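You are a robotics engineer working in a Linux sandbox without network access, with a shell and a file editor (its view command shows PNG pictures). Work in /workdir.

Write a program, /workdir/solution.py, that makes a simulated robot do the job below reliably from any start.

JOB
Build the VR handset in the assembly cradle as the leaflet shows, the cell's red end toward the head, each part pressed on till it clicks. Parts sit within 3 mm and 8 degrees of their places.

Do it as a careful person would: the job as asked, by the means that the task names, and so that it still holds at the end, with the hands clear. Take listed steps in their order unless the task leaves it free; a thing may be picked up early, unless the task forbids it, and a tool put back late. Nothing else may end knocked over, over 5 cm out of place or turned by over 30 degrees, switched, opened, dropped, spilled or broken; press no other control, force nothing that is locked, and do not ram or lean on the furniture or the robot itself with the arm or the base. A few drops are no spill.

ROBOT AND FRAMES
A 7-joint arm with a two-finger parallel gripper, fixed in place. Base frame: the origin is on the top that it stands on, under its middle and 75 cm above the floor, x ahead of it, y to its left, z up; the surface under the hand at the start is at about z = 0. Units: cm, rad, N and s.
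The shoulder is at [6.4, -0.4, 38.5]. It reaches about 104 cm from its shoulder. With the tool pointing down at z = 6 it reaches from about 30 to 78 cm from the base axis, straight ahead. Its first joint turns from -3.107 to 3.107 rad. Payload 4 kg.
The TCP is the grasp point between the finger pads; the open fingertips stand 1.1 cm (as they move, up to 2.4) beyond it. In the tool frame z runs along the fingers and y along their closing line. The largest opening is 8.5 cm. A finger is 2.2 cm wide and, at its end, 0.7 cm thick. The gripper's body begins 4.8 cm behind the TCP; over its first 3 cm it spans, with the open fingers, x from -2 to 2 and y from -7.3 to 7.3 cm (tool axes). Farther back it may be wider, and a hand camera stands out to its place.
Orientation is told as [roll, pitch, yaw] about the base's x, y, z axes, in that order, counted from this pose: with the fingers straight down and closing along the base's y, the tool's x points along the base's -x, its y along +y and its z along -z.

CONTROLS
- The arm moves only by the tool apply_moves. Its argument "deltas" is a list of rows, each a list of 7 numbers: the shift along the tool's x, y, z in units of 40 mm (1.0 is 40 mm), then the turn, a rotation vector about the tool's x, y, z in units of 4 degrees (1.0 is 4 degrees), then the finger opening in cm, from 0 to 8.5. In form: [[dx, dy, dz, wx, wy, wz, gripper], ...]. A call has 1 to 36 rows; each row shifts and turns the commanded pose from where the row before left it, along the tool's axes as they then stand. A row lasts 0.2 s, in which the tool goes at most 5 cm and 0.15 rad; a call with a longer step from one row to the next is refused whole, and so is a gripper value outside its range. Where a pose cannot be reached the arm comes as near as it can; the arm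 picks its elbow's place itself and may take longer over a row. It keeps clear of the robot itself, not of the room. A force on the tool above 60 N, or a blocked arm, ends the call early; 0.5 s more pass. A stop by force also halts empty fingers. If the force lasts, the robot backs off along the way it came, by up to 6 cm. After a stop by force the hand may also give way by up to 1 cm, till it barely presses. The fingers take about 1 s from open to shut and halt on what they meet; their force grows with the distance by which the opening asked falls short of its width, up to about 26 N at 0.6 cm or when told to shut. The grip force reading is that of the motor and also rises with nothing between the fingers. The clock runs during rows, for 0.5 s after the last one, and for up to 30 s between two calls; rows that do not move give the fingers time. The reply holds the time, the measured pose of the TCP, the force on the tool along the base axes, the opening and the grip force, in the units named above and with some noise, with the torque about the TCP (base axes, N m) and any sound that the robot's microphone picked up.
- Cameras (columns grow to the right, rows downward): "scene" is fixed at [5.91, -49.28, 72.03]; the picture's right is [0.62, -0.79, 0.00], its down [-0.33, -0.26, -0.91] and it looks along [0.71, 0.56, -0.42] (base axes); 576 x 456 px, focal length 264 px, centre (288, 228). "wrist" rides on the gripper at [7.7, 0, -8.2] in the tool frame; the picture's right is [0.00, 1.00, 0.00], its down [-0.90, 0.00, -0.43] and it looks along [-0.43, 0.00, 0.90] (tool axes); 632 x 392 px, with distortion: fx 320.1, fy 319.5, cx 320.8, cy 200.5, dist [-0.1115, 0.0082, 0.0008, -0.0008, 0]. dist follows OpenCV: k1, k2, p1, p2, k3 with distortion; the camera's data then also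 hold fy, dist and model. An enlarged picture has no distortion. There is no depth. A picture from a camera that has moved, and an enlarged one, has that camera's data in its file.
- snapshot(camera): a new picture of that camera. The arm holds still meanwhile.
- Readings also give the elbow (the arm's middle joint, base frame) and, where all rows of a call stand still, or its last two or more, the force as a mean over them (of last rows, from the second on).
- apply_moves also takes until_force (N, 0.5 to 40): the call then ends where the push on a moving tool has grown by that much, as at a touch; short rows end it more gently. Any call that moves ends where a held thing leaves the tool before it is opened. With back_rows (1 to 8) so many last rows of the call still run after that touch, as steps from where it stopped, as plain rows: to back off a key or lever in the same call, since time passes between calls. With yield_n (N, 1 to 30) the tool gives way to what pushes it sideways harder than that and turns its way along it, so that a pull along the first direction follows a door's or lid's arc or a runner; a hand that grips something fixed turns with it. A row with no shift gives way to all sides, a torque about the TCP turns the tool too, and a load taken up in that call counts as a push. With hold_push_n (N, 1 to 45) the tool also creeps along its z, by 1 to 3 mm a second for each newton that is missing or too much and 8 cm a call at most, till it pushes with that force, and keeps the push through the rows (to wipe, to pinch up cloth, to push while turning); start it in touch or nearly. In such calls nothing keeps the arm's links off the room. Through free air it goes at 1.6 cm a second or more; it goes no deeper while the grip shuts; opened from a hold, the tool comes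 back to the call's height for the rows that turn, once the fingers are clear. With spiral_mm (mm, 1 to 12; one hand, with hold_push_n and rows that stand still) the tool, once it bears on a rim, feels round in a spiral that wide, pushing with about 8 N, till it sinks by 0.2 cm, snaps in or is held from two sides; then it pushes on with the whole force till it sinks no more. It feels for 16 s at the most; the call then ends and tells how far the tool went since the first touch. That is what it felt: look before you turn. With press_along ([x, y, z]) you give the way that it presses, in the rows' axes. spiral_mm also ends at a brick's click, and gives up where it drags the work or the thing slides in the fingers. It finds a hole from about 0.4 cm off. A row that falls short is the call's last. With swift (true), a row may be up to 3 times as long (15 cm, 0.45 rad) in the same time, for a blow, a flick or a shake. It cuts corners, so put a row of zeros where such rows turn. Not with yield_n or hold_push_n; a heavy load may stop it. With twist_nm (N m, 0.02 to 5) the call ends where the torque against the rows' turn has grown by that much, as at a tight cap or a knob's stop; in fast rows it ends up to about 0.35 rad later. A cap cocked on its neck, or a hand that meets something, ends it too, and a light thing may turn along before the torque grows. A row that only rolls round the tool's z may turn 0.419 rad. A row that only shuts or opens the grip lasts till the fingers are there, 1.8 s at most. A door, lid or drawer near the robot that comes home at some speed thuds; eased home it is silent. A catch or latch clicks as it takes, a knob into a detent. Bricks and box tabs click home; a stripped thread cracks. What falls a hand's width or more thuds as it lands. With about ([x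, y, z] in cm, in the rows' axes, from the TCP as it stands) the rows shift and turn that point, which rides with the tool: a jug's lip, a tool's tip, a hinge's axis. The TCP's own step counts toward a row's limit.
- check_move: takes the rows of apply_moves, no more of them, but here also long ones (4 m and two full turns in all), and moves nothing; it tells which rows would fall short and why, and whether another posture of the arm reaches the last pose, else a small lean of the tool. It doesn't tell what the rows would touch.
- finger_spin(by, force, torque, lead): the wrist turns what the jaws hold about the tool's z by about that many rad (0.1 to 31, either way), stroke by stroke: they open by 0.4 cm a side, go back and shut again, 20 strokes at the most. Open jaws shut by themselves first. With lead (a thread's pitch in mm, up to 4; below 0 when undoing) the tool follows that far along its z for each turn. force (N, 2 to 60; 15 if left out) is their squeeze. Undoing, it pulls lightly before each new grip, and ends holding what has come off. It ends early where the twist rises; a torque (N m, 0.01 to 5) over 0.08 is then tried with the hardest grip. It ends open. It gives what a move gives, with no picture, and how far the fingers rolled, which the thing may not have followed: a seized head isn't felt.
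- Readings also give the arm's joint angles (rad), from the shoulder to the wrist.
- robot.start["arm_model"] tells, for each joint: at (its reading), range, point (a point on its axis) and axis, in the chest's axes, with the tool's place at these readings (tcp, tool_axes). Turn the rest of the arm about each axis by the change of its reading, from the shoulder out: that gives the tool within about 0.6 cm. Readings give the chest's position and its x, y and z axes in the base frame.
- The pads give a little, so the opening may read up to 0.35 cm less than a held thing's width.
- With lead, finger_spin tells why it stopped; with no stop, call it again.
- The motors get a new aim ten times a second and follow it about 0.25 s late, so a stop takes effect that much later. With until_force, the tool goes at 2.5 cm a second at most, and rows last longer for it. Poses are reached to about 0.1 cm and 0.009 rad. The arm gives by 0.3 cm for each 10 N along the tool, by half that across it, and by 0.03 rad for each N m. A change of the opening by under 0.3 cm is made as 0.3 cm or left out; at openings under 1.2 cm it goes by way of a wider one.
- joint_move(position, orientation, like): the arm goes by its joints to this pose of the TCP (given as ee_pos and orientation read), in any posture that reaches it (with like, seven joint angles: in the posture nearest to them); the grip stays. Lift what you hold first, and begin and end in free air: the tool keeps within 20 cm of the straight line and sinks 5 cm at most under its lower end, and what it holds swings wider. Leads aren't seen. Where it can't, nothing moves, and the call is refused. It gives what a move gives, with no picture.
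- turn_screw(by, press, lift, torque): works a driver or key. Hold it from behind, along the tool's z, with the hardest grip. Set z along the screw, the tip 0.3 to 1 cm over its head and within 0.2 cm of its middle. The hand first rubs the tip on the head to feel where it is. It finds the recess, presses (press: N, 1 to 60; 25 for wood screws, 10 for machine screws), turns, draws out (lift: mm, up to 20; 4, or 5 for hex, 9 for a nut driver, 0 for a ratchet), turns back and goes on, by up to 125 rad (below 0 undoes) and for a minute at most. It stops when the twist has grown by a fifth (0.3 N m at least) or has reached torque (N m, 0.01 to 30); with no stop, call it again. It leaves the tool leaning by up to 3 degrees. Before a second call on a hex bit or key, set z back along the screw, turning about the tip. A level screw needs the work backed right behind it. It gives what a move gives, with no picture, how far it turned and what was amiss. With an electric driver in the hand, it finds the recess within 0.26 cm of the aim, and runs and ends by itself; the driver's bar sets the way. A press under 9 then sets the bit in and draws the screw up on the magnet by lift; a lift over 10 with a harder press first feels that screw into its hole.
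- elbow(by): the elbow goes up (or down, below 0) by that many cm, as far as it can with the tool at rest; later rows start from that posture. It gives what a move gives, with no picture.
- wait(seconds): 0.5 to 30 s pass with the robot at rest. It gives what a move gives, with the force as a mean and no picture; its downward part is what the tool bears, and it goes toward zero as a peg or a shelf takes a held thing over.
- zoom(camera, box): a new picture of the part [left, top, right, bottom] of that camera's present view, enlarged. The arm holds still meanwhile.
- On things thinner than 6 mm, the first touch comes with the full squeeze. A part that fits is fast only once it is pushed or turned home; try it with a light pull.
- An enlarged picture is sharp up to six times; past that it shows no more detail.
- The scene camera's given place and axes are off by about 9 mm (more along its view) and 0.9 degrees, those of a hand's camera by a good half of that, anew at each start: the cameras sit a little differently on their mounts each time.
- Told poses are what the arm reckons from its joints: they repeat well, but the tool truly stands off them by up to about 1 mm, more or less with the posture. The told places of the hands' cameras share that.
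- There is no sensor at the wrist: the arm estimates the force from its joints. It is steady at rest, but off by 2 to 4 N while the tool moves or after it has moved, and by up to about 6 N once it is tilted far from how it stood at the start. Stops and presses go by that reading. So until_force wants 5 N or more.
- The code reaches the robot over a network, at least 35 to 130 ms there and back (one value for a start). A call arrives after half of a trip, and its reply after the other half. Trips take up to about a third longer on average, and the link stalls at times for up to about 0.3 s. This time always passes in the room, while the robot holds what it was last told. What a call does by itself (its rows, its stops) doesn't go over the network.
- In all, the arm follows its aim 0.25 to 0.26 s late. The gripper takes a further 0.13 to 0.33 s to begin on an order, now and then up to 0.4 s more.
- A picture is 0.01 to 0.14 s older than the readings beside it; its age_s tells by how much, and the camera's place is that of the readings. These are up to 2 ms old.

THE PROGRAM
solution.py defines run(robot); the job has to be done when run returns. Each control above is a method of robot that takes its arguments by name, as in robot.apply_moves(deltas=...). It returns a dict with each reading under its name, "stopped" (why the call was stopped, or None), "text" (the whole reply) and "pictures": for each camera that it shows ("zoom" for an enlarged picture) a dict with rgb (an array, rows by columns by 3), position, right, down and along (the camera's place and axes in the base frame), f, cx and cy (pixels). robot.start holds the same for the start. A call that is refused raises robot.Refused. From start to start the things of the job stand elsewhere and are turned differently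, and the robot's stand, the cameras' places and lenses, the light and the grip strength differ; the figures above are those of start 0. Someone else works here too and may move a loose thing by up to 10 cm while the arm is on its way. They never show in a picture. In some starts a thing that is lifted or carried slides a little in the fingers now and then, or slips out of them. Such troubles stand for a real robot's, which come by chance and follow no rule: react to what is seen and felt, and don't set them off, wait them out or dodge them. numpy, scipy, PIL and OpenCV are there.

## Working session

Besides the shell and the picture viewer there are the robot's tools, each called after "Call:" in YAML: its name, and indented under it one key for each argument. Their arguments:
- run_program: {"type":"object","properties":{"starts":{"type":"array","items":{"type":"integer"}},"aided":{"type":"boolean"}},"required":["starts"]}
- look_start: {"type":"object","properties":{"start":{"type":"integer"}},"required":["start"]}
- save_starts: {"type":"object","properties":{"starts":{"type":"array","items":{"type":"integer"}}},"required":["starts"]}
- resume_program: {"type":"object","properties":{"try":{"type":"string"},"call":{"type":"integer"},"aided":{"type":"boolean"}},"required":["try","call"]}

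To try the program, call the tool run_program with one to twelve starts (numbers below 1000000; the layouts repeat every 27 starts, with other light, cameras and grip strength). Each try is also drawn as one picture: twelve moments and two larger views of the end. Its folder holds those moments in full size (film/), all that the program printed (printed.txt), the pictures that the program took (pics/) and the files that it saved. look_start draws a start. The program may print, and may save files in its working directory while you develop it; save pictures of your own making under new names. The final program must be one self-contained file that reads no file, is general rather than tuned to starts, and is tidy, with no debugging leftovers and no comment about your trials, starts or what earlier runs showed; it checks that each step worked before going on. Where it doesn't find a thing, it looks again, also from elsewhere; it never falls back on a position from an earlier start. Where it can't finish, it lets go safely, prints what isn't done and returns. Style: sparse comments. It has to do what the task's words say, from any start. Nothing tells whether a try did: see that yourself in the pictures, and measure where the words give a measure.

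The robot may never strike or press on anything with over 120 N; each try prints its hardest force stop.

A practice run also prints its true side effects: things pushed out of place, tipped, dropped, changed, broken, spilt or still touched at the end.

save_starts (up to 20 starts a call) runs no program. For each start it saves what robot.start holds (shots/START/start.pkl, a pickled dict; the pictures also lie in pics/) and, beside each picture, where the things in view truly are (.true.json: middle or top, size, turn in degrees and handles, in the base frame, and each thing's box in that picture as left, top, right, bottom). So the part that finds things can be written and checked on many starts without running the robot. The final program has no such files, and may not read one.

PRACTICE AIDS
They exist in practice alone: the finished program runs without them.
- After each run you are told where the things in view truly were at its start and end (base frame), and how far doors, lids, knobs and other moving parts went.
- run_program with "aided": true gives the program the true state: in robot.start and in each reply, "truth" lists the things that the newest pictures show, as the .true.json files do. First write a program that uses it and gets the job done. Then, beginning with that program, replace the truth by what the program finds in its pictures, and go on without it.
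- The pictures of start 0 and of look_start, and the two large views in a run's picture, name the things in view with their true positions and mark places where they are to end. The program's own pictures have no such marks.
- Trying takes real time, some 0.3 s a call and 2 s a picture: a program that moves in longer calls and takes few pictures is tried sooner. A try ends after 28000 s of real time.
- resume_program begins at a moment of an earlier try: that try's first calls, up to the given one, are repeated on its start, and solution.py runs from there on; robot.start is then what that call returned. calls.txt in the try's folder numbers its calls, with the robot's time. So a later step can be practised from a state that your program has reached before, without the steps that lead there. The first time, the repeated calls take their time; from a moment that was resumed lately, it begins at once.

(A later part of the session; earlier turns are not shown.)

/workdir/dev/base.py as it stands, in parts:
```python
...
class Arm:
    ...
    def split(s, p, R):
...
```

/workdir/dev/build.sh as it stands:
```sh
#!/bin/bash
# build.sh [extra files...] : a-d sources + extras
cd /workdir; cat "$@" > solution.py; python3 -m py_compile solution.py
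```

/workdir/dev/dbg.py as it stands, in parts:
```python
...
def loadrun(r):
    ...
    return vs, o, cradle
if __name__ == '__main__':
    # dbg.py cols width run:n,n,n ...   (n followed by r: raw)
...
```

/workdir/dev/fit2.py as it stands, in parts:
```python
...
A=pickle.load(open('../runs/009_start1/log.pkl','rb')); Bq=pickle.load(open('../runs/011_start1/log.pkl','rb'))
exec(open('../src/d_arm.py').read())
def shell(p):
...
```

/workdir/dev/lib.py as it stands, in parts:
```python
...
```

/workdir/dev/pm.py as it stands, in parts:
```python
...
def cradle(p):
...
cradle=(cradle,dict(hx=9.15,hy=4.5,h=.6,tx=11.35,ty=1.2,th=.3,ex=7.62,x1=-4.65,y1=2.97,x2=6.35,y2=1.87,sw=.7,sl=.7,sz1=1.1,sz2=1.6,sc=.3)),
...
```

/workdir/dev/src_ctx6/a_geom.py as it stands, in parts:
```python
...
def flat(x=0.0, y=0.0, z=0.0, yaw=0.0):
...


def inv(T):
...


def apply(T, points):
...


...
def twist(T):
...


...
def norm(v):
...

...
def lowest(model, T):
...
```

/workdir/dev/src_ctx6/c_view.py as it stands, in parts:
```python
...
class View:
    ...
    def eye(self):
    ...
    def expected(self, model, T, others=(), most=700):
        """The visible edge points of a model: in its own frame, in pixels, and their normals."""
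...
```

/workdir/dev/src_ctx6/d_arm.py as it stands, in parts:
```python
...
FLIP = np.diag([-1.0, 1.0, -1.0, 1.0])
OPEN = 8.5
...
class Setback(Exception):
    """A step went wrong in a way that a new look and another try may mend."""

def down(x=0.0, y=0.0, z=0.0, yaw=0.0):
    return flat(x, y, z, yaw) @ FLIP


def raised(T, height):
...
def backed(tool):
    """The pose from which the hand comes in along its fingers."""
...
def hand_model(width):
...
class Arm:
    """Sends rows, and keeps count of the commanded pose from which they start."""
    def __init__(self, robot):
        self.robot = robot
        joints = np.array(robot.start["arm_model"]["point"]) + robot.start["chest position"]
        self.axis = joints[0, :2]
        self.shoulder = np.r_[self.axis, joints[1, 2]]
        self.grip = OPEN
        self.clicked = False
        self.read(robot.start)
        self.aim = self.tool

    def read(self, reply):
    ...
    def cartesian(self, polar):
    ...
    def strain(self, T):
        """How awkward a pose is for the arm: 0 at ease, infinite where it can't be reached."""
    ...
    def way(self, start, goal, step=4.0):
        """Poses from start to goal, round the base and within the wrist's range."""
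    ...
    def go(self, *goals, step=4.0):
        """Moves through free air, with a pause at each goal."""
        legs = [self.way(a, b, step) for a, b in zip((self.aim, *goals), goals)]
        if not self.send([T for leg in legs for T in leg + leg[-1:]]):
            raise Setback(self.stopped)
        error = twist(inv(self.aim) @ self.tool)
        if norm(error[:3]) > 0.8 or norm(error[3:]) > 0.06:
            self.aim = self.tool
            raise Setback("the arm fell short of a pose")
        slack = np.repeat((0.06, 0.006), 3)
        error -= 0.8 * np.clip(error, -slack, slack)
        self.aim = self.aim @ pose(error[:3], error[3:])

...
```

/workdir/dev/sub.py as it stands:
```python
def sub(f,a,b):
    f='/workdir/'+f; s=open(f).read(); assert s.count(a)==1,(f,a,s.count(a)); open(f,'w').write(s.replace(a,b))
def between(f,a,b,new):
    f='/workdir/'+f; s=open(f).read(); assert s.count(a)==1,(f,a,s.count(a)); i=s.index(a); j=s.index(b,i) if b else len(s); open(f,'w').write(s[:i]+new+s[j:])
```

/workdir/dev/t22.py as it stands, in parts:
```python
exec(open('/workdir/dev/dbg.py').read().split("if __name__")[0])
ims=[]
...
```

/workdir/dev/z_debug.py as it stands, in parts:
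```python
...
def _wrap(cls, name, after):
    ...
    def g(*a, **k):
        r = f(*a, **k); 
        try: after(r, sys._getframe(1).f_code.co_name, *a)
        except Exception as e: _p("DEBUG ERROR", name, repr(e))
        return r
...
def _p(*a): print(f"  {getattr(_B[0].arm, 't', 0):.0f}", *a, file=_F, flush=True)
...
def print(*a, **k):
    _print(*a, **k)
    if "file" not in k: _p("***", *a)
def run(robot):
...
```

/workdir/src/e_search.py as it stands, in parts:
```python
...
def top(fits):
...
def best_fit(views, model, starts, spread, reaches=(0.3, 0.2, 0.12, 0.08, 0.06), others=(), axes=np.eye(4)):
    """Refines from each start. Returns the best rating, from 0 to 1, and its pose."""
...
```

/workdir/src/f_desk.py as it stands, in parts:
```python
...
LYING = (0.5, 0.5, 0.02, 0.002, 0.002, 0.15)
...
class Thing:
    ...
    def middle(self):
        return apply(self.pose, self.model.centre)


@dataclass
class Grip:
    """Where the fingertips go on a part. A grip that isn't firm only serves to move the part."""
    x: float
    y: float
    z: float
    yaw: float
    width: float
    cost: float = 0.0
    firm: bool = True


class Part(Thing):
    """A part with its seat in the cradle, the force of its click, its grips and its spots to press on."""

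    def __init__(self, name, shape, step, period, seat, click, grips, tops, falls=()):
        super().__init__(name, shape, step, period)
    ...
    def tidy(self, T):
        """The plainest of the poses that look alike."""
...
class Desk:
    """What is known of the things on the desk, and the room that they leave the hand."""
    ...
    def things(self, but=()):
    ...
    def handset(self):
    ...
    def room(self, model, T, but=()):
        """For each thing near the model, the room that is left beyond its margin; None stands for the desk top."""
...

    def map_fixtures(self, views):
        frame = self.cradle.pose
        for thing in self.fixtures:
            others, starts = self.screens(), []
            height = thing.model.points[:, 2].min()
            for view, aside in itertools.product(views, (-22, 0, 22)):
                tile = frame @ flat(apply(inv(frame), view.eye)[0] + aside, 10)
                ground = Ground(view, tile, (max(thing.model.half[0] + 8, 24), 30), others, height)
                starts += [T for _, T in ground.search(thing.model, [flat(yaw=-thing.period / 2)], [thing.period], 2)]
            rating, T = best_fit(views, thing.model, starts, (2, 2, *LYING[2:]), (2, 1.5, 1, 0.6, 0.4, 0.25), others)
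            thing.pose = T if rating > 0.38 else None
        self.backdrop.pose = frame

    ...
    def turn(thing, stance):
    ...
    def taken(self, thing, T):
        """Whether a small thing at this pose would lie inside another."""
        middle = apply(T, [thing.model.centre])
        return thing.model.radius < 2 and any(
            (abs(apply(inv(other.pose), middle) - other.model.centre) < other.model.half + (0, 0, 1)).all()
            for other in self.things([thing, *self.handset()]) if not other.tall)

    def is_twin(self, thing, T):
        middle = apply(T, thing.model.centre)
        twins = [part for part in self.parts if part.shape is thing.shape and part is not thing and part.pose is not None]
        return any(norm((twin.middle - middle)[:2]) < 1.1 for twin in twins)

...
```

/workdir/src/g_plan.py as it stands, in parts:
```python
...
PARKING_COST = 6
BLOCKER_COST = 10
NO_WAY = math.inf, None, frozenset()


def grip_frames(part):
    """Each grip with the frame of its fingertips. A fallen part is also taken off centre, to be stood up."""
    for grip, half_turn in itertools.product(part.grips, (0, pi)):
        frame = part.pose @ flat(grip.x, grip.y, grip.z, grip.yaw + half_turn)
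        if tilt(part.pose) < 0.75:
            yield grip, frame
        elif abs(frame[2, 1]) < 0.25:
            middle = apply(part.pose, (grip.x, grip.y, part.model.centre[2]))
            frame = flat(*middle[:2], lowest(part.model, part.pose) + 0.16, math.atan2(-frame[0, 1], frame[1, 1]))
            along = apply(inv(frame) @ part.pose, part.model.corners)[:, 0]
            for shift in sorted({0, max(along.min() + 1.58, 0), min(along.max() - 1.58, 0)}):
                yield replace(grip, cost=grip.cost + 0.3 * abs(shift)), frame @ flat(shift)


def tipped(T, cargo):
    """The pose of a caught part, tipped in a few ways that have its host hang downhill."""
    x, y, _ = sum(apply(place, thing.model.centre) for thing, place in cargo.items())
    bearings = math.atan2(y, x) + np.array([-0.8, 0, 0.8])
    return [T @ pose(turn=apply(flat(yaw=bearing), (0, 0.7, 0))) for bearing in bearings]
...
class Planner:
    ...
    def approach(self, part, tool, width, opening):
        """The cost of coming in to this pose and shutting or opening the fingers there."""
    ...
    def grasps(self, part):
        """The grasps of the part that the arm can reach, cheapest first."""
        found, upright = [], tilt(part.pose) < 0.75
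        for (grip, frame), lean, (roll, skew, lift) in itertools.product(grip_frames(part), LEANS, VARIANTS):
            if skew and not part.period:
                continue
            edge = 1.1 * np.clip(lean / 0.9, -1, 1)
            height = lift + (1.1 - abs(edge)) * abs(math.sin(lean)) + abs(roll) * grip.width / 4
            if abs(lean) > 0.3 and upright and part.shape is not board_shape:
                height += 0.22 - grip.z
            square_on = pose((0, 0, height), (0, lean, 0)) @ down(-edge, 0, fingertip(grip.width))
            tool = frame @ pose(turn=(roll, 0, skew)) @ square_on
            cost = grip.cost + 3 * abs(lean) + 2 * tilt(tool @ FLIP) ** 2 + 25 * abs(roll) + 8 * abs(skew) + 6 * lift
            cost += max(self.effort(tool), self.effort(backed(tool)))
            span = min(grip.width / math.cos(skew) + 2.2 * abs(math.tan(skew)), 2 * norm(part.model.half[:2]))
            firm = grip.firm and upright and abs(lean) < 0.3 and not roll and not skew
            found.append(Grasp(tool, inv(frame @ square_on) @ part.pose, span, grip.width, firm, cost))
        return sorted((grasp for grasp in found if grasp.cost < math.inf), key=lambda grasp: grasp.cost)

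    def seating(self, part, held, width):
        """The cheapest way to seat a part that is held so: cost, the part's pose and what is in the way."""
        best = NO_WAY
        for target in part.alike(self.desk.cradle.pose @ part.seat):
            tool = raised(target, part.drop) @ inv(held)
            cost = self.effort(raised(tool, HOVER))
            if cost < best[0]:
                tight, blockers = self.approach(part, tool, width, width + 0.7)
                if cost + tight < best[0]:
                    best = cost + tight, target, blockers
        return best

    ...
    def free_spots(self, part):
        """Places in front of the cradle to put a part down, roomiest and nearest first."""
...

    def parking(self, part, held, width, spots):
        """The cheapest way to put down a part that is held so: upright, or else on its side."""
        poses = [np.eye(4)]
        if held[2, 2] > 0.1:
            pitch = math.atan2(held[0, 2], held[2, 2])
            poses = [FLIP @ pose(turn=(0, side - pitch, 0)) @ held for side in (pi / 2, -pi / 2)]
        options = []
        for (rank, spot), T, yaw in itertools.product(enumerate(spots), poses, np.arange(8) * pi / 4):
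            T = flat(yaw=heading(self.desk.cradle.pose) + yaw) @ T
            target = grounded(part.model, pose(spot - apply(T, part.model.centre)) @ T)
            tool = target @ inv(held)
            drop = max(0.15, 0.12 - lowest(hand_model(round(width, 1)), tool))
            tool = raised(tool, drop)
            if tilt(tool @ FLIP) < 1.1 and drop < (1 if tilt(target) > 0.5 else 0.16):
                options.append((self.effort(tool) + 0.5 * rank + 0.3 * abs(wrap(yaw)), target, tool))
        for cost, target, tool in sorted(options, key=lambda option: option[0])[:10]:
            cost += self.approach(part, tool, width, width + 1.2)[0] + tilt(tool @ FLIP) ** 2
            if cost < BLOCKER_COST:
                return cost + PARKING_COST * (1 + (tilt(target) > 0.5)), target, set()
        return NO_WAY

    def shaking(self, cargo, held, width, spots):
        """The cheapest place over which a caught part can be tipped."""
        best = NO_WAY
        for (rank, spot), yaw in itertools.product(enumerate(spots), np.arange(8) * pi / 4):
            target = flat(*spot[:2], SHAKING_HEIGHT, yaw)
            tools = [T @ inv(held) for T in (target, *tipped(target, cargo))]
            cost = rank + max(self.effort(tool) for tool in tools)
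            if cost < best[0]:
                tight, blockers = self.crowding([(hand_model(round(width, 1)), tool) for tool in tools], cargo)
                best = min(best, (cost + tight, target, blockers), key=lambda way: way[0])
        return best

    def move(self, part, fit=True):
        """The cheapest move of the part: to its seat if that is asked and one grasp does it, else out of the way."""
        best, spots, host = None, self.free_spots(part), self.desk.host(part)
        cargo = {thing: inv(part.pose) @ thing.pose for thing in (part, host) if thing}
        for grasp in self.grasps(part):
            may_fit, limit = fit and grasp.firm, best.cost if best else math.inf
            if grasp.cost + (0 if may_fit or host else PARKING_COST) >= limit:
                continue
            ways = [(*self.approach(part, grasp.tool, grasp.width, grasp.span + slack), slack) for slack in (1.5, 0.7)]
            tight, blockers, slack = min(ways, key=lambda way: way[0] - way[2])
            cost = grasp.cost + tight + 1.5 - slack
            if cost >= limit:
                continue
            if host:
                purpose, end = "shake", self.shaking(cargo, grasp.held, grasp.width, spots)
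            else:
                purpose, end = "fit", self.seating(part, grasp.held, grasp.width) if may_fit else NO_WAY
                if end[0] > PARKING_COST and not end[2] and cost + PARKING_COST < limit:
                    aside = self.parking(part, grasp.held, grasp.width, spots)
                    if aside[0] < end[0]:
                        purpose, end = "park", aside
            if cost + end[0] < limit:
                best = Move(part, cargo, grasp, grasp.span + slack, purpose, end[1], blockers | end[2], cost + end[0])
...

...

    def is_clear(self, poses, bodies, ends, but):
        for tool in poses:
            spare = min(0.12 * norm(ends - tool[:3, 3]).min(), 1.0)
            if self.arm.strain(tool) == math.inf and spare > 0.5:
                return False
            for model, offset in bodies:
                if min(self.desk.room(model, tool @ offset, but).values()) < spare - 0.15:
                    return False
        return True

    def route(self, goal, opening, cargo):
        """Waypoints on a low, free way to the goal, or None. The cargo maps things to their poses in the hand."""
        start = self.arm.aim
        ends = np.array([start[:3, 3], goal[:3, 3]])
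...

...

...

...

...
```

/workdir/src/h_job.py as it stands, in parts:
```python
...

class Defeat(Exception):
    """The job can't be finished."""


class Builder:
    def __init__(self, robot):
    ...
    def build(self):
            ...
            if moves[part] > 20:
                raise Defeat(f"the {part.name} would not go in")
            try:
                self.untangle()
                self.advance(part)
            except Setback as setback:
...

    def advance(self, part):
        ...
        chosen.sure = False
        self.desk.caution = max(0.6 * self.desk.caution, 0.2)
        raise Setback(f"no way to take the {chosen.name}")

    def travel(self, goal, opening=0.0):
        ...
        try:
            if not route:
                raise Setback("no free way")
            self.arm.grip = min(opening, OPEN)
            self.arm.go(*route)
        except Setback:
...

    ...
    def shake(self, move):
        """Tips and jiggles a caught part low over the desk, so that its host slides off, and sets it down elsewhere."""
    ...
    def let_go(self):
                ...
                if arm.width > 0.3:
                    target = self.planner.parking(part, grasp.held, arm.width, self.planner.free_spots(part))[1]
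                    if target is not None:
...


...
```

View /workdir/view/a.png

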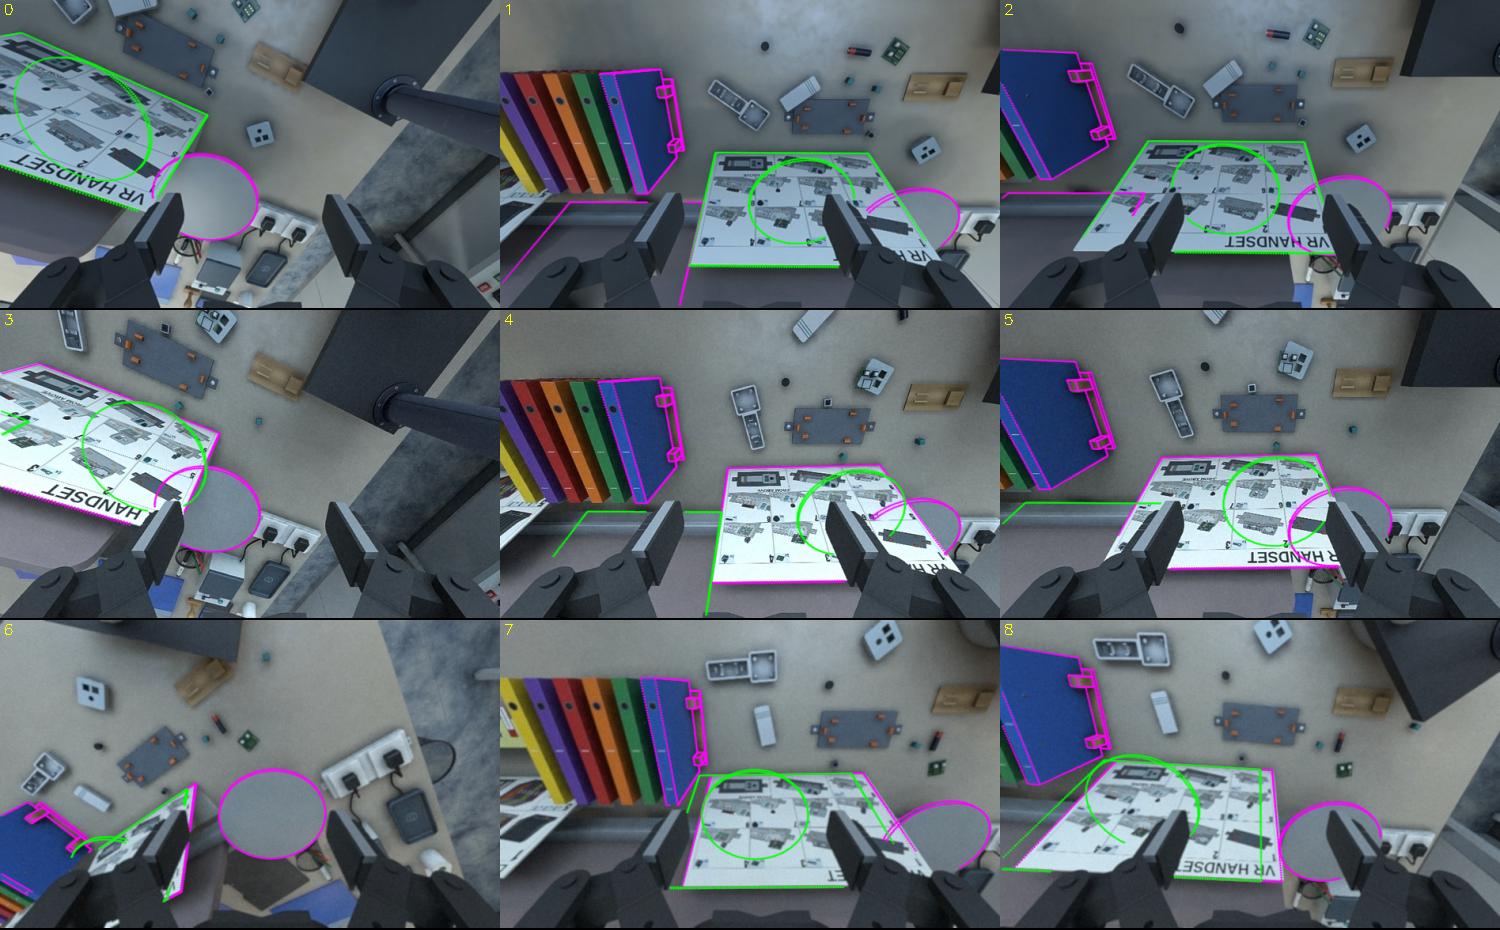

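```bash
cd /workdir && cat > /tmp/e.py <<'EOF'
exec(open('/workdir/dev/sub.py').read())
g='src/g_plan.py'; h='src/h_job.py'; f='src/f_desk.py'
sub(f,'''            rating, T = best_fit(views, thing.model, starts, (2, 2, *LYING[2:]), (2, 1.5, 1, 0.6, 0.4, 0.25), others)
            thing.pose = T if rating > 0.38 else None
''','''            fits = [best_fit(views, thing.model, [T], (2, 2, *LYING[2:]), (2, 1.5, 1, 0.6, 0.4, 0.25), others)
                    for T in starts]
            _, thing.pose = top(
                (rating ** 2 * sum(len(view.expected(thing.model, T, others)[0]) for view in views), T)
                for rating, T in fits
                if rating > 0.3 and not any(other.encloses(T[:3, 3]) for other in self.things() if other.tall))
''')
sub(f,'''        return apply(self.pose, self.model.centre)

''','''        return apply(self.pose, self.model.centre)

    def encloses(self, point):
        return (abs(apply(inv(self.pose), point) - self.model.centre) < self.model.half + (0, 0, 1)).all()

''')
between(f,'''        middle = apply(T, [thing.model.centre])
        return thing.model.radius < 2''','    def is_twin','''        others = [other for other in self.things([thing, *self.handset()]) if not other.tall]
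        return thing.model.radius < 2 and any(other.encloses(apply(T, thing.model.centre)) for other in others)

''')
EOF
python3 /tmp/e.py; cat > dev/t21.py <<'EOF'
exec(open('/workdir/dev/dbg.py').read().split("if __name__")[0])
import os
def job(r):
    try:
        vs,o,C = loadrun(r); i0 = [i for i,v in enumerate(vs) if v.tag=='survey'][0]
    except Exception as e: return
    wide=[vs[i0+k] for k in (1,6,8)]
    d=Desk(); d.cradle.pose=C; d.map_fixtures(wide)
    return int(r.split('_')[1])%27, r, [None if t.pose is None else (inv(C)@t.pose)[:2,3].round(1).tolist() for t in d.fixtures]
rs=sys.argv[1:] or [os.path.basename(os.path.dirname(p)).replace('start','') for p in sorted(glob.glob('runs/*/dbg.pkl'))]
import multiprocessing as mp
cv2.setNumThreads(1)
with mp.Pool(2) as p: out=sorted(x for x in p.map(job,rs,1) if x)
for l,r,(a,b,c) in out:
    ref=np.median([x[2][0] for x in out if x[0]==l and x[2][0]],axis=0)
    if not(a and b and c) or norm(a-ref)>.4 or not(4<a[0]<19 and 14<a[1]<20) or norm(np.array(b)-(41.3,0))>.4 or norm(np.array(c)-(-20.2,26.5))>.5: print('BAD',r,a,b,c)
print(len(out),'checked')
EOF
python3 dev/t21.py
```

```text
44 checked
```

```bash
cd /workdir && grep -n "left the tool" runs/061_start58/trace.txt | head -3; grep -v "sight\|recognise\|seat_fits" runs/061_start58/trace.txt | awk '/face plate: fitted/{f=1} f' | cut -c1-190 | head -24; echo; grep -v "sight\|recognise\|seat_fits" runs/061_start68/trace.txt | awk '/second key: fitted/{f=1} f' | cut -c1-230 | head -42
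```

```text
364:  387 go z6.70 F[-0.6, -0.6, 0.7] w0.0 g30.7 CLICK  stopped in row 5: the held thing left the tool; the commanded pose is now the measured one 
365:  387 *** thumb cap: stopped in row 5: the held thing left the tool; the commanded pose is now the measured one
  372 *** face plate: fitted
  374 look at [38.16  0.7  30.53  0.87  0.    0.  ] j [ 0.42  0.31 -0.36  1.86  0.13  0.99  0.74]
  379 look at [29.63  1.08 10.16  1.02 -0.    0.01] j [ 0.96  0.65 -0.15  2.35  0.55  0.18  0.47]
  379 MOVE thumb cap fit cost 0.3 open 3.3 blockers [] held [-0.    0.   -3.12  0.    0.    0.52]
  381 pick at [31.75  1.18  6.71  1.46  0.    0.  ] j [ 1.07  0.77 -0.14  2.29  0.79  0.14  0.68]
  381 aim_grasp #69 thumb cap 0.87 [18.17 29.38  0.01] y1.2 t0.0 d [-0.01  0.01  0.01  0.    0.    0.  ]
  384 pick feel left 0.05 z3.08 F[-1.4, -1.8, 3.2] w3.28 g0.0 CLICK
  386 set_grip z3.08 F[-1.3, -1.8, 3.2] w1.48 g37.9 CLICK   
  387 go z6.70 F[-0.6, -0.6, 0.7] w0.0 g30.7 CLICK  stopped in row 5: the held thing left the tool; the commanded pose is now the measured one 
  387 *** thumb cap: stopped in row 5: the held thing left the tool; the commanded pose is now the measured one
  388 set_grip z6.69 F[-0.7, -0.6, 0.7] w0.0 g30.5 CLICK   
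  392 look at [27.68  0.95 29.68  1.14  0.27 -0.12] j [-0.27  0.12 -0.95  2.24 -0.27  0.81  1.61]
  396 look at [36.27  1.1  10.19  0.47 -0.    0.  ] j [ 1.06  0.69 -0.04  2.14  0.08  0.32  0.39]
  404 look at [35.26  0.95  6.58  1.15  0.55 -0.25] j [ 0.03  1.04 -0.54  2.24 -1.29  0.14  3.04]
  404 triangulate #72 thumb cap 0.91 [22.93 36.43  1.05] y107.1 t96.8
  404 MOVE None
  404 *** thumb cap: no way to take the thumb cap
  409 look at [35.48  0.96 29.67  1.13  0.27 -0.13] j [ 1.33  0.24  0.77  2.09 -0.59  0.94  1.88]
  413 look at [37.38  1.06 10.18  1.04 -0.    0.  ] j [ 1.46  0.76  0.57  2.12 -0.86  0.51  1.87]
  415 look at [35.26  0.95  6.56  1.15  0.55 -0.24] j [ 0.    1.06 -0.58  2.24 -1.13  0.1   2.88]
  415 triangulate #75 thumb cap 0.91 [22.93 36.42  1.05] y-19.9 t96.3
  415 MOVE None
  415 *** thumb cap: no way to take the thumb cap
  419 look at [35.45  0.96 29.64  1.13  0.28 -0.13] j [ 1.19  0.23  0.6   2.08 -0.55  0.92  1.84]

  326 *** second key: fitted
  326 MOVE face plate fit cost 0.2 open 7.3 blockers [] held [-0.    0.   -2.63  0.   -0.    1.57]
  332 pick at [42.76 -1.08  6.23 -1.44 -0.01  0.  ] j [-0.89  0.85  0.28  1.93 -0.52  0.43 -0.96]
  332 aim_grasp #37 face plate 0.94 [ 26.06 -37.93   0.04] y125.6 t0.0 d [-0.03  0.04  0.01 -0.   -0.01 -0.11]
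  336 pick feel left 0.05 z2.64 F[1.0, -0.4, 1.1] w7.36 g0.0 CLICK
  337 set_grip z2.68 F[1.2, -0.2, 0.9] w5.8 g33.3 CLICK   
  346 *** face plate: the arm fell short of a pose
  347 set_grip z9.24 F[-13.5, -5.7, 40.2] w5.8 g34.0 CLICK   
  350 let_go feel left 1.52 z4.14 F[2.6, 0.0, 1.1] w5.8 g33.2 CLICK
  351 set_grip z4.13 F[1.9, -0.2, -0.6] w6.8 g0.0 CLICK   
  355 look at [39.06 -0.73 30.66  1.26  0.    0.  ] j [-1.05  0.34 -0.41  1.82  0.16  1.01  1.1 ]
  359 look at [37.7  -0.85 10.22  1.37 -0.    0.  ] j [-0.99  0.71 -0.2   2.09  0.38  0.38  1.  ]
  359 MOVE face plate fit cost 0.1 open 7.3 blockers [] held [ 0.    0.   -2.63 -0.   -0.   -3.14]
  363 pick at [38.58 -0.75  6.18 -0.03 -0.    0.  ] j [-0.7   0.81  0.08  2.07 -0.19  0.27  0.15]
  363 aim_grasp #40 face plate 0.97 [ 34.19 -26.4    0.02] y-45.0 t0.0 d [-0.01  0.    0.   -0.01 -0.03 -0.08]
  367 pick feel left 0.04 z2.69 F[0.8, 1.0, 0.3] w7.27 g0.1 CLICK
  368 set_grip z2.68 F[0.4, 2.5, -0.8] w5.8 g33.0 CLICK   
  372 fit at [38.94 -0.41  7.61 -0.38  0.   -0.  ] j [-0.33  0.78  0.13  2.06 -0.29  0.32 -0.09]
  372 in_hand #41 face plate 0.83 slip [ 0.01 -0.01 -0.05 -0.04  0.   -0.09]
  372 shell #41 0.14 [ 0.12  0.01 -0.   -0.   -0.    0.01]
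  372 *** face plate: the shell has shifted in the cradle
  374 set_grip z7.61 F[-0.5, 0.0, 0.8] w5.8 g32.8    
  376 let_go at [38.85 -0.78  5.61 -0.01 -0.   -0.  ] j [-0.74  0.83  0.06  2.07 -0.18  0.25  0.17]
  379 lower feel left 0.14 z2.66 F[-0.2, 1.3, 3.7] w5.8 g33.4 
  381 set_grip z2.49 F[0.8, 0.2, -0.7] w7.0 g0.1    
  385 look at [44.52 -0.45 30.72 -0.08 -0.    0.  ] j [-0.37  0.42  0.12  1.66 -0.05  1.07 -0.02]
  391 look at [42.11 -0.45 19.28 -0.08  0.    0.  ] j [-0.38  0.55  0.1   1.9  -0.08  0.7   0.  ]
  400 look at [51.38 -0.55 16.61 -0.49  0.29  0.53] j [-0.63  1.16  0.14  0.84 -0.31  1.73 -0.28]
  400 triangulate #44 lower shell 0.84 [ 45.37 -18.53   1.09] y-48.9 t10.2
  400 MOVE lower shell fit cost 0.1 open 5.1 blockers [] held [-0.3  -0.   -2.89  0.   -0.   -3.14]
  409 pick at [42.86 -0.46  7.61 -0.39  0.17 -0.05] j [-0.56  0.81  0.04  1.97 -0.56  0.39  0.26]
  409 aim_grasp #45 lower shell 0.75 [ 45.37 -18.49   1.1 ] y-49.0 t10.2 d [-0.04  0.02  0.01  0.07 -0.04 -0.08]
  412 pick feel left 0.07 z4.00 F[0.9, -1.6, 0.0] w5.08 g0.2 
  414 set_grip z3.99 F[1.0, -0.7, -0.2] w3.6 g34.1    
  417 fit at [43.14 -0.45  6.5  -0.34  0.    0.  ] j [-0.28  0.85  0.25  1.92 -0.46  0.43  0.09]
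  417 in_hand #46 lower shell 0.75 slip [ 0.09 -0.01 -0.01  0.11 -0.18  0.03]
  422 insert feel left 0.07 z4.16 F[0.5, -0.7, -0.8] w3.6 g33.8 
  424 insert feel left 0.32 z3.55 F[0.0, -0.1, -0.4] w3.6 g34.0 
  425 press z3.55 F[0.0, -0.1, -0.8] w3.6 g34.2    
  426 set_grip z3.55 F[0.1, -0.3, -1.0] w4.28 g0.2    
  428 *** lower shell: fitted
  430 look at [39.9  -0.79 30.66 -0.26  0.   -0.  ] j [-0.38  0.34  0.55  1.83 -0.21  1.03 -0.04]
```

```bash
cd /workdir && awk '$0 ~ / 33[6-9]\.| 34[0-9]\.| 350\./' runs/061_start68/calls.txt | cut -c1-420 | head -12; ls runs/061_start68 runs/061_start68/film; rm -f view/a.png; python3 dev/dbg.py 3 500 061_58:70r,71r,72 061_68:37,38r,41r
```

```text
175 337.4 s apply_moves
176 339.1 s apply_moves
177 346.1 s apply_moves
178 346.9 s apply_moves
179 348.6 s apply_moves
180 349.6 s apply_moves
181 350.9 s apply_moves
runs/061_start68:
calls.txt
dbg.pkl
film
film.png
pics
printed.txt
solution.py
trace.txt

runs/061_start68/film:
00_0s.png
01_28s.png
02_63s.png
03_94s.png
04_119s.png
05_157s.png
06_187s.png
07_234s.png
08_292s.png
09_367s.png
10_460s.png
11_565s.png
```

View /workdir/view/a.png

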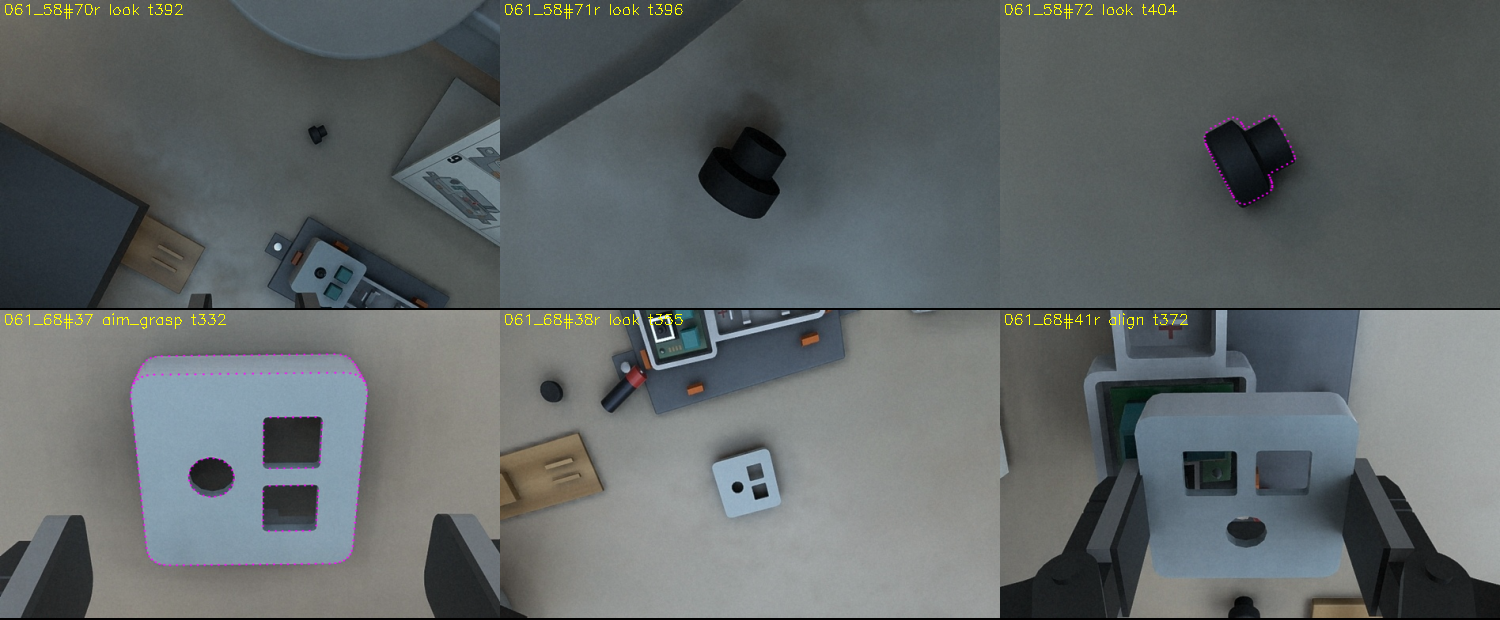

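```bash
cd /workdir && cat > solution.py <<'EOF'
import cv2, numpy as np
def run(robot):
    print(robot.start["text"][:900])
    s = robot.snapshot(camera="scene")["pictures"]["scene"]
    p = np.array([s["right"], s["down"], s["along"]]) @ (np.array(robot.start["ee_pos"]) - s["position"]); u = p[:2] / p[2] * s["f"] + (s["cx"], s["cy"])
    a = robot.zoom(camera="scene", box=[int(v) for v in (u[0] - 50, u[1] - 50, u[0] + 50, u[1] + 30)])["pictures"]["zoom"]["rgb"]
    b = robot.snapshot(camera="wrist")["pictures"]["wrist"]["rgb"]
    cv2.imwrite("m.png", np.hstack([cv2.resize(np.uint8(q), (500, 380)) for q in (s["rgb"], a, b)])[:, :, ::-1])
EOF
cp solution.py dev/x_peek.py
```

```text
(no output)
```

Call:
resume_program:
  try: "061_start68"
  call: 177

```text
start 68: the program ran to its end; ended at 347 s after 3 calls; force stops 0; side effects: hc face is still touched; picture: runs/062_start68/film.png
truly, at the start (base frame, cm): lower shell middle [48.9, -46.3, 1.0], turned 155.0 degrees; circuit board middle [18.8, -21.2, 2.1], turned -117.0 degrees; stick module middle [37.1, -20.7, 1.2], turned 135.0 degrees; face plate middle [17.6, -18.2, 0.9], turned -11.0 degrees; battery cell middle [36.0, -12.2, 1.0], turned 158.0 degrees; battery cover middle [57.9, -33.9, 0.8], turned 126.0 degrees; leaflet middle [64.9, -18.0, 14.2], turned -51.0 degrees; parts rest middle [23.3, -7.1, 0.8], turned -45.0 degrees
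truly, at the end (base frame, cm): lower shell middle [45.9, -18.4, 3.3], turned -44.0 degrees; circuit board middle [42.9, -14.7, 3.9], turned -44.0 degrees; stick module middle [42.6, -13.7, 4.4], turned 47.0 degrees; square key middle [44.6, -14.5, 3.8], turned -44.0 degrees; square key middle [43.7, -15.6, 5.2], turned -44.0 degrees; face plate middle [41.4, -16.3, 6.7], turned -46.0 degrees; thumb cap middle [32.5, -6.5, 0.8], turned 153.0 degrees; battery cell middle [36.0, -12.2, 1.0], turned 158.0 degrees; battery cover middle [57.9, -33.9, 0.8], turned 126.0 degrees; leaflet middle [64.9, -18.0, 14.2], turned -51.0 degrees; parts rest middle [23.3, -7.1, 0.8], turned -45.0 degrees
time: 346.1
ee_pos: [41.51, -16.19, 9.2]
orientation: [0.007, -0.005, -2.361]
wrist_force: [-14.8, -7.0, 40.4]
torque: [0.26, -0.2, 0.05]
gripper_width: 5.8
gripper_force: 33.4
joint angles: [-0.66, 0.771, -0.332, 2.051, 0.62, 0.414, 0.621]
elbow: [28.71, -18.41, 68.8]
joints allow a turn about the tool's z of: [5.411, -2.967]
chest position: [-0.02, 0.02, 38.47]
chest axes: [[1.0, 0.0, 0.0006], [0.0, 1.0, -0.0002], [-0.0006, 0.0002, 1.0]]
```

```bash
cd /workdir && grep "map_fixtures\| cal " runs/061_start58/trace.txt; cat > dev/t23.py <<'EOF'
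exec(open('/workdir/dev/dbg.py').read().split("if __name__")[0])
def fakearm():
    a=Arm.__new__(Arm); a.axis=np.array([6.,0]); a.shoulder=np.array([6,0,38.5]); a.aim=a.tool=a.cartesian((40,.8,20,0,0,0)); a.joints=np.zeros(7); a.width=a.grip=3; return a
if __name__=='__main__':
    vs,o,C=loadrun('061_58'); i0 = [i for i,v in enumerate(vs) if v.tag=='survey'][0]
    d=Desk(); d.cradle.pose=C; d.map_fixtures([vs[i0+k] for k in (1,6,8)])
    cap=d.parts[6]; cap.pose=cap.tidy(vs[72].fits[-1][2]); print(inv(C)@cap.pose)
    P=Planner(fakearm(),d); gs=P.grasps(cap); spots=P.free_spots(cap); print(len(gs),spots)
    n=0
    for g in gs:
        t=P.approach(cap,g.tool,g.width,g.span+.7)[0]
        if t<99:
            n+=1
            if n%5==0: print(round(g.cost,1),round(t,1),twist(g.tool@FLIP),round(math.atan2(g.held[0,2],g.held[2,2]),2),P.parking(cap,g.held,g.width,spots)[0])
    print(n)
EOF
python3 dev/t23.py
```

```text
  30 cal [35.18 23.55  0.  ] y-0.0 t0.0 [-0.03  0.07 -0.87  0.01  0.06  0.64] 0.998
  30 map_fixtures #10 leaflet 0.65 [52.84 41.28  0.  ] y-2.1 t0.3
  30 map_fixtures #10 binders 0.72 [76.63 23.51  0.01] y-0.3 t0.0
  30 map_fixtures #10 stand 0.58 [14.97 50.15  0.01] y-0.8 t0.2
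[[ -0.06  -0.84  -0.54 -12.26]
 [ -0.1    0.55  -0.83  12.87]
 [  0.99  -0.    -0.12   1.05]
 [  0.     0.     0.     1.  ]]
128 [array([41.17, 11.55,  1.  ]), array([47.18, 13.54,  1.  ]), array([45.18, 13.55,  1.  ])]
1
```

```bash
cd /workdir && cat > /tmp/e.py <<'EOF'
exec(open('/workdir/dev/sub.py').read())
g='src/g_plan.py'; h='src/h_job.py'; f='src/f_desk.py'; d='src/d_arm.py'
sub(f,'''    """Where the fingertips go on a part. A grip that isn't firm only serves to move the part."""''','''    """Where the fingertips go on a part. Only a firm grip serves to fit it; in a rough one it may turn."""''')
sub(f,'''    firm: bool = True
''','''    firm: bool = True
    rough: bool = False
''')
sub(g,'''                yield replace(grip, cost=grip.cost + 0.3 * abs(shift)), frame @ flat(shift)
''','''                yield replace(grip, cost=grip.cost + 0.3 * abs(shift)), frame @ flat(shift)
    for yaw in np.arange(12) * pi / 6:
        frame = flat(*part.middle[:2], lowest(part.model, part.pose) + 0.22, yaw)
        across = apply(inv(frame) @ part.pose, part.model.corners)[:, 1]
        if np.ptp(across) < OPEN - 1.5:
            yield Grip(0, 0, 0.22, 0, np.ptp(across), ROUGH_COST + np.ptp(across), firm=False, rough=True), frame
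''')
sub(g,'BLOCKER_COST = 10\n','BLOCKER_COST = 10\nROUGH_COST = 18\n')
sub(g,'''    firm: bool
    cost: float


@dataclass
class Move''','''    firm: bool
    rough: bool
    cost: float


@dataclass
class Move''')
sub(g,'            if skew and not part.period:\n','            if skew and (grip.rough or not part.period):\n')
sub(g,'span, grip.width, firm, cost))','span, grip.width, firm, grip.rough, cost))')
sub(g,'''    def parking(self, part, held, width, spots):
        """The cheapest way to put down a part that is held so: upright, or else on its side."""
        poses = [np.eye(4)]
        if held[2, 2] > 0.1:
''','''    def parking(self, part, grasp, spots):
        """The cheapest way to put down a part that is held so: upright if that can be, or else on its side."""
        held, width, poses = grasp.held, grasp.width, [np.eye(4)]
        if grasp.rough:
            poses = [grasp.tool @ held]
        elif held[2, 2] > 0.1:
''')
sub(g,'self.parking(part, grasp.held, grasp.width, spots)','self.parking(part, grasp, spots)')
sub(h,'self.planner.parking(part, grasp.held, arm.width, self.planner.free_spots(part))','self.planner.parking(part, grasp, self.planner.free_spots(part))')
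sub(g,'''    def seating(self, part, held, width):''','''    def seating(self, part, grasp):''')
sub(g,'''            tool = raised(target, part.drop) @ inv(held)
''','''            tool = raised(target, part.drop) @ inv(grasp.held)
''')
sub(g,'self.approach(part, tool, width, width + 0.7)','self.approach(part, tool, grasp.width, grasp.width + 0.7)')
sub(g,'self.seating(part, grasp.held, grasp.width)','self.seating(part, grasp)')
sub(g,'def shaking(self, cargo, held, width, spots):','def shaking(self, cargo, grasp, spots):')
sub(g,'''        best = NO_WAY
        for (rank, spot), yaw in''','''        best, hand = NO_WAY, hand_model(round(grasp.width, 1))
        for (rank, spot), yaw in''')
sub(g,'[T @ inv(held) for T in (target, *tipped','[T @ inv(grasp.held) for T in (target, *tipped')
sub(g,'[(hand_model(round(width, 1)), tool) for tool in tools]','[(hand, tool) for tool in tools]')
sub(g,'self.shaking(cargo, grasp.held, grasp.width, spots)','self.shaking(cargo, grasp, spots)')
between(g,'    def is_clear(','    def route','''    def is_clear(self, poses, bodies, ends, but):
        """Whether the bodies have room at these poses: more, and most of all below, away from the way's ends."""
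        for tool in poses:
            spare = min(0.12 * norm(ends - tool[:3, 3]).min(), 1.0)
            sag = min(0.8 * norm(ends[:, :2] - tool[:2, 3]).min(), 1.2) * self.desk.caution
            if self.arm.strain(tool) == math.inf and spare > 0.5:
                return False
            for (model, offset), T in itertools.product(bodies, (raised(tool, -sag), tool)):
                if min(self.desk.room(model, T @ offset, but).values()) < spare - 0.15:
                    return False
        return True

''')
sub(h,'''            if not route:
                raise Setback("no free way")
''','''            if not route:
                self.desk.venture()
                raise Setback("no free way")
''')
sub(h,'        self.desk.caution = max(0.6 * self.desk.caution, 0.2)\n','        self.desk.venture()\n')
sub(f,'''    def map_fixtures(''','''    def venture(self):
        """Narrows the margins, where they have left no way."""
        self.caution = max(0.6 * self.caution, 0.2)

    def map_fixtures(''')
sub(h,'''class Defeat(Exception):
    """The job can't be finished."""


''','')
sub(d,'''def down(x''','''class Defeat(Exception):
    """The job can't be finished."""


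def down(x''')
sub(d,'''            raise Setback(self.stopped)
''','''            self.bumps += "left the tool" not in self.stopped
            raise Setback(self.stopped)
''')
sub(d,'''        self.clicked = False
''','''        self.clicked = False
        self.bumps = 0
''')
sub(h,'''                raise Defeat(f"the {part.name} would not go in")
''','''                raise Defeat(f"the {part.name} would not go in")
            if self.arm.bumps > 2:
                raise Defeat("the hand keeps meeting something unseen")
''')
EOF
python3 /tmp/e.py
cat > dev/t24.py <<'EOF'
exec(open('/workdir/dev/t23.py').read().split("if __name__=='__main__'")[0])
vs,o,C=loadrun('061_58'); i0 = [i for i,v in enumerate(vs) if v.tag=='survey'][0]
d=Desk(); d.cradle.pose=C; d.map_fixtures([vs[i0+k] for k in (1,6,8)])
cap=d.parts[6]; cap.pose=cap.tidy(vs[72].fits[-1][2])
P=Planner(fakearm(),d); t=time.time(); m=P.move(cap); print(time.time()-t, m and (m.purpose,m.cost,m.grasp.rough,twist(m.grasp.tool@FLIP)))
t=time.time(); print([T[:3,3] for T in P.route(backed(m.grasp.tool),3,{})],time.time()-t)
EOF
python3 dev/t24.py; grep -h -B6 "left the tool" runs/061_start{79,52}/trace.txt | grep -v "sight\|recog" | cut -c1-150; for f in runs/0[23]*/trace.txt; do grep -h -B1 "go z.*left the tool" $f | cut -c1-90; done
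```

```text
1.6990342140197754 ('park', np.float64(34.06850946196478), True, array([22.72, 35.41,  2.86,  0.18,  0.32, -1.04]))
[array([23.37, 34.28,  6.46])] 0.039618492126464844
  80 MOVE circuit board shake cost 0.6 open 4.2 blockers [] held [-1.1   0.   -3.02  0.    0.    0.  ]
  83 pick at [32.34  0.54  8.22  0.94 -0.05 -0.01] j [0.62 0.72 0.06 2.29 0.09 0.14 0.81]
  83 aim_grasp #21 circuit board 0.85 [34.08 17.49  1.47] y-95.0 t2.6 d [ 0.02 -0.01  0.   -0.11  0.19  0.39]
  87 pick feel left 0.06 z4.54 F[-0.5, -0.2, 0.1] w4.28 g0.0 
  88 set_grip z4.63 F[1.7, 0.2, -0.2] w2.69 g38.5    
  93 shake at [37.99  0.39  8.94 -0.39 -0.01  0.  ] j [ 0.6   0.74  0.29  2.1  -0.54  0.37  0.12]
  121 go z9.02 F[-0.1, 1.8, -0.5] w0.0 g29.6   stopped in row 1: the held thing left the tool; the commanded pose is now the measured one 
  121 *** circuit board: stopped in row 1: the held thing left the tool; the commanded pose is now the measured one
--
  76 MOVE circuit board shake cost 1.4 open 4.2 blockers [] held [-0.9   0.   -3.23  0.   -0.1  -0.  ]
  80 pick at [32.03  0.52  8.24  0.95  0.04 -0.07] j [ 0.43  0.71 -0.07  2.35  0.72  0.01  0.27]
  80 aim_grasp #21 circuit board 0.63 [34.09 17.39  1.42] y-95.0 t2.7 d [ 0.11 -0.07  0.    0.08  0.16  0.53]
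  83 pick feel left 0.04 z4.53 F[-2.7, -1.7, 1.5] w4.29 g0.0 
  85 set_grip z4.61 F[-2.1, -1.8, 3.7] w2.67 g33.1    
  90 shake at [37.96  0.39  9.03 -0.39 -0.04 -0.09] j [ 0.47  0.71  0.07  2.19  0.01  0.15 -0.44]
  117 go z9.05 F[-3.2, 0.8, -0.7] w0.0 g26.7   stopped in row 7: the held thing left the tool; the commanded pose is now the measured one 
  117 *** circuit board: stopped in row 7: the held thing left the tool; the commanded pose is now the measured one
  87 set_grip z2.87 F[1.4, 1.2, -0.8] w3.6 g34.2    
  93 go z6.45 F[-0.4, 0.4, -0.2] w0.0 g27.5   stopped in row 19: the held thing left the t
  89 set_grip z3.08 F[-1.3, 0.9, 0.9] w2.68 g36.9    
  95 go z7.93 F[-2.6, 1.8, -1.7] w0.0 g14.0   stopped in row 22: the held thing left the t
  200 set_grip z2.64 F[-0.4, 1.0, 1.8] w5.8 g37.8 CLICK   
  204 go z7.49 F[0.1, 0.8, 0.7] w1.96 g1.2 CLICK  stopped in row 10: the held thing left t
  188 set_grip z3.00 F[0.3, 1.5, -0.1] w3.6 g32.9    
  195 go z6.54 F[0.3, 0.1, -0.6] w2.52 g0.0   stopped in row 22: the held thing left the t
```

```bash
cd /workdir && cat > dev/z_drop.py <<'EOF'

# ---- development only: lets parts fall on their way
_send0 = Arm.send; _dropped = set(); _rng = []
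def _dsend(self, poses, **options):
    b = _B[0]; m = getattr(b, "load", None)
    if not _rng: _rng.append(np.random.default_rng(int(abs(self.robot.start["ee_pos"][0] * 1e3 + self.robot.start["ee_pos"][1] * 1e2))))
    if m and m.purpose == "fit" and m.part not in _dropped and sys._getframe(2).f_code.co_name == "travel":
        _dropped.add(m.part)
        if _rng[0].random() < 0.55:
            k = int(_rng[0].integers(0, len(poses))); chunk = (poses + poses[-1:] * 4)[:k + 4]
            if len(chunk) > 36: _send0(self, chunk[:-36]); k -= len(chunk) - 36; chunk = chunk[-36:]
            steps = [twist(inv(a) @ c) for a, c in zip([self.aim] + chunk, chunk)]
            rows = [[*(s[:3] / 4).tolist(), *(np.degrees(s[3:]) / 4).tolist(), float(self.width + 0.8) if i >= k - 2 else 0.0] for i, s in enumerate(steps)]
            self.read(self.robot.apply_moves(deltas=rows)); self.aim = self.tool if self.stopped else chunk[-1]
            self.stopped = f"DROP {k}/{len(poses)} left the tool"; return False
    return _send0(self, poses, **options)
Arm.send = _dsend
EOF
python3 - <<'EOF'
exec(open('/workdir/dev/sub.py').read())
sub('dev/z_debug.py','''try: after(r, sys._getframe(1).f_code.co_name, *a)''','''try: after(r, sys._getframe(1 + (sys._getframe(1).f_code.co_name == "_dsend")).f_code.co_name, *a)''')
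sub('dev/z_debug.py','''    _print(*a, **k)
    if "file" not in k: _p("***", *a)''','''    if "file" in k or not str(a[0]).endswith(": fitted"): _print(*a, **k) if "file" in k else _print(str(a[0])[:75])
    if "file" not in k: _p("***", *a)''')
EOF
dev/build.sh src/*.py dev/z_debug.py dev/z_drop.py
```

```text
(no output)
```

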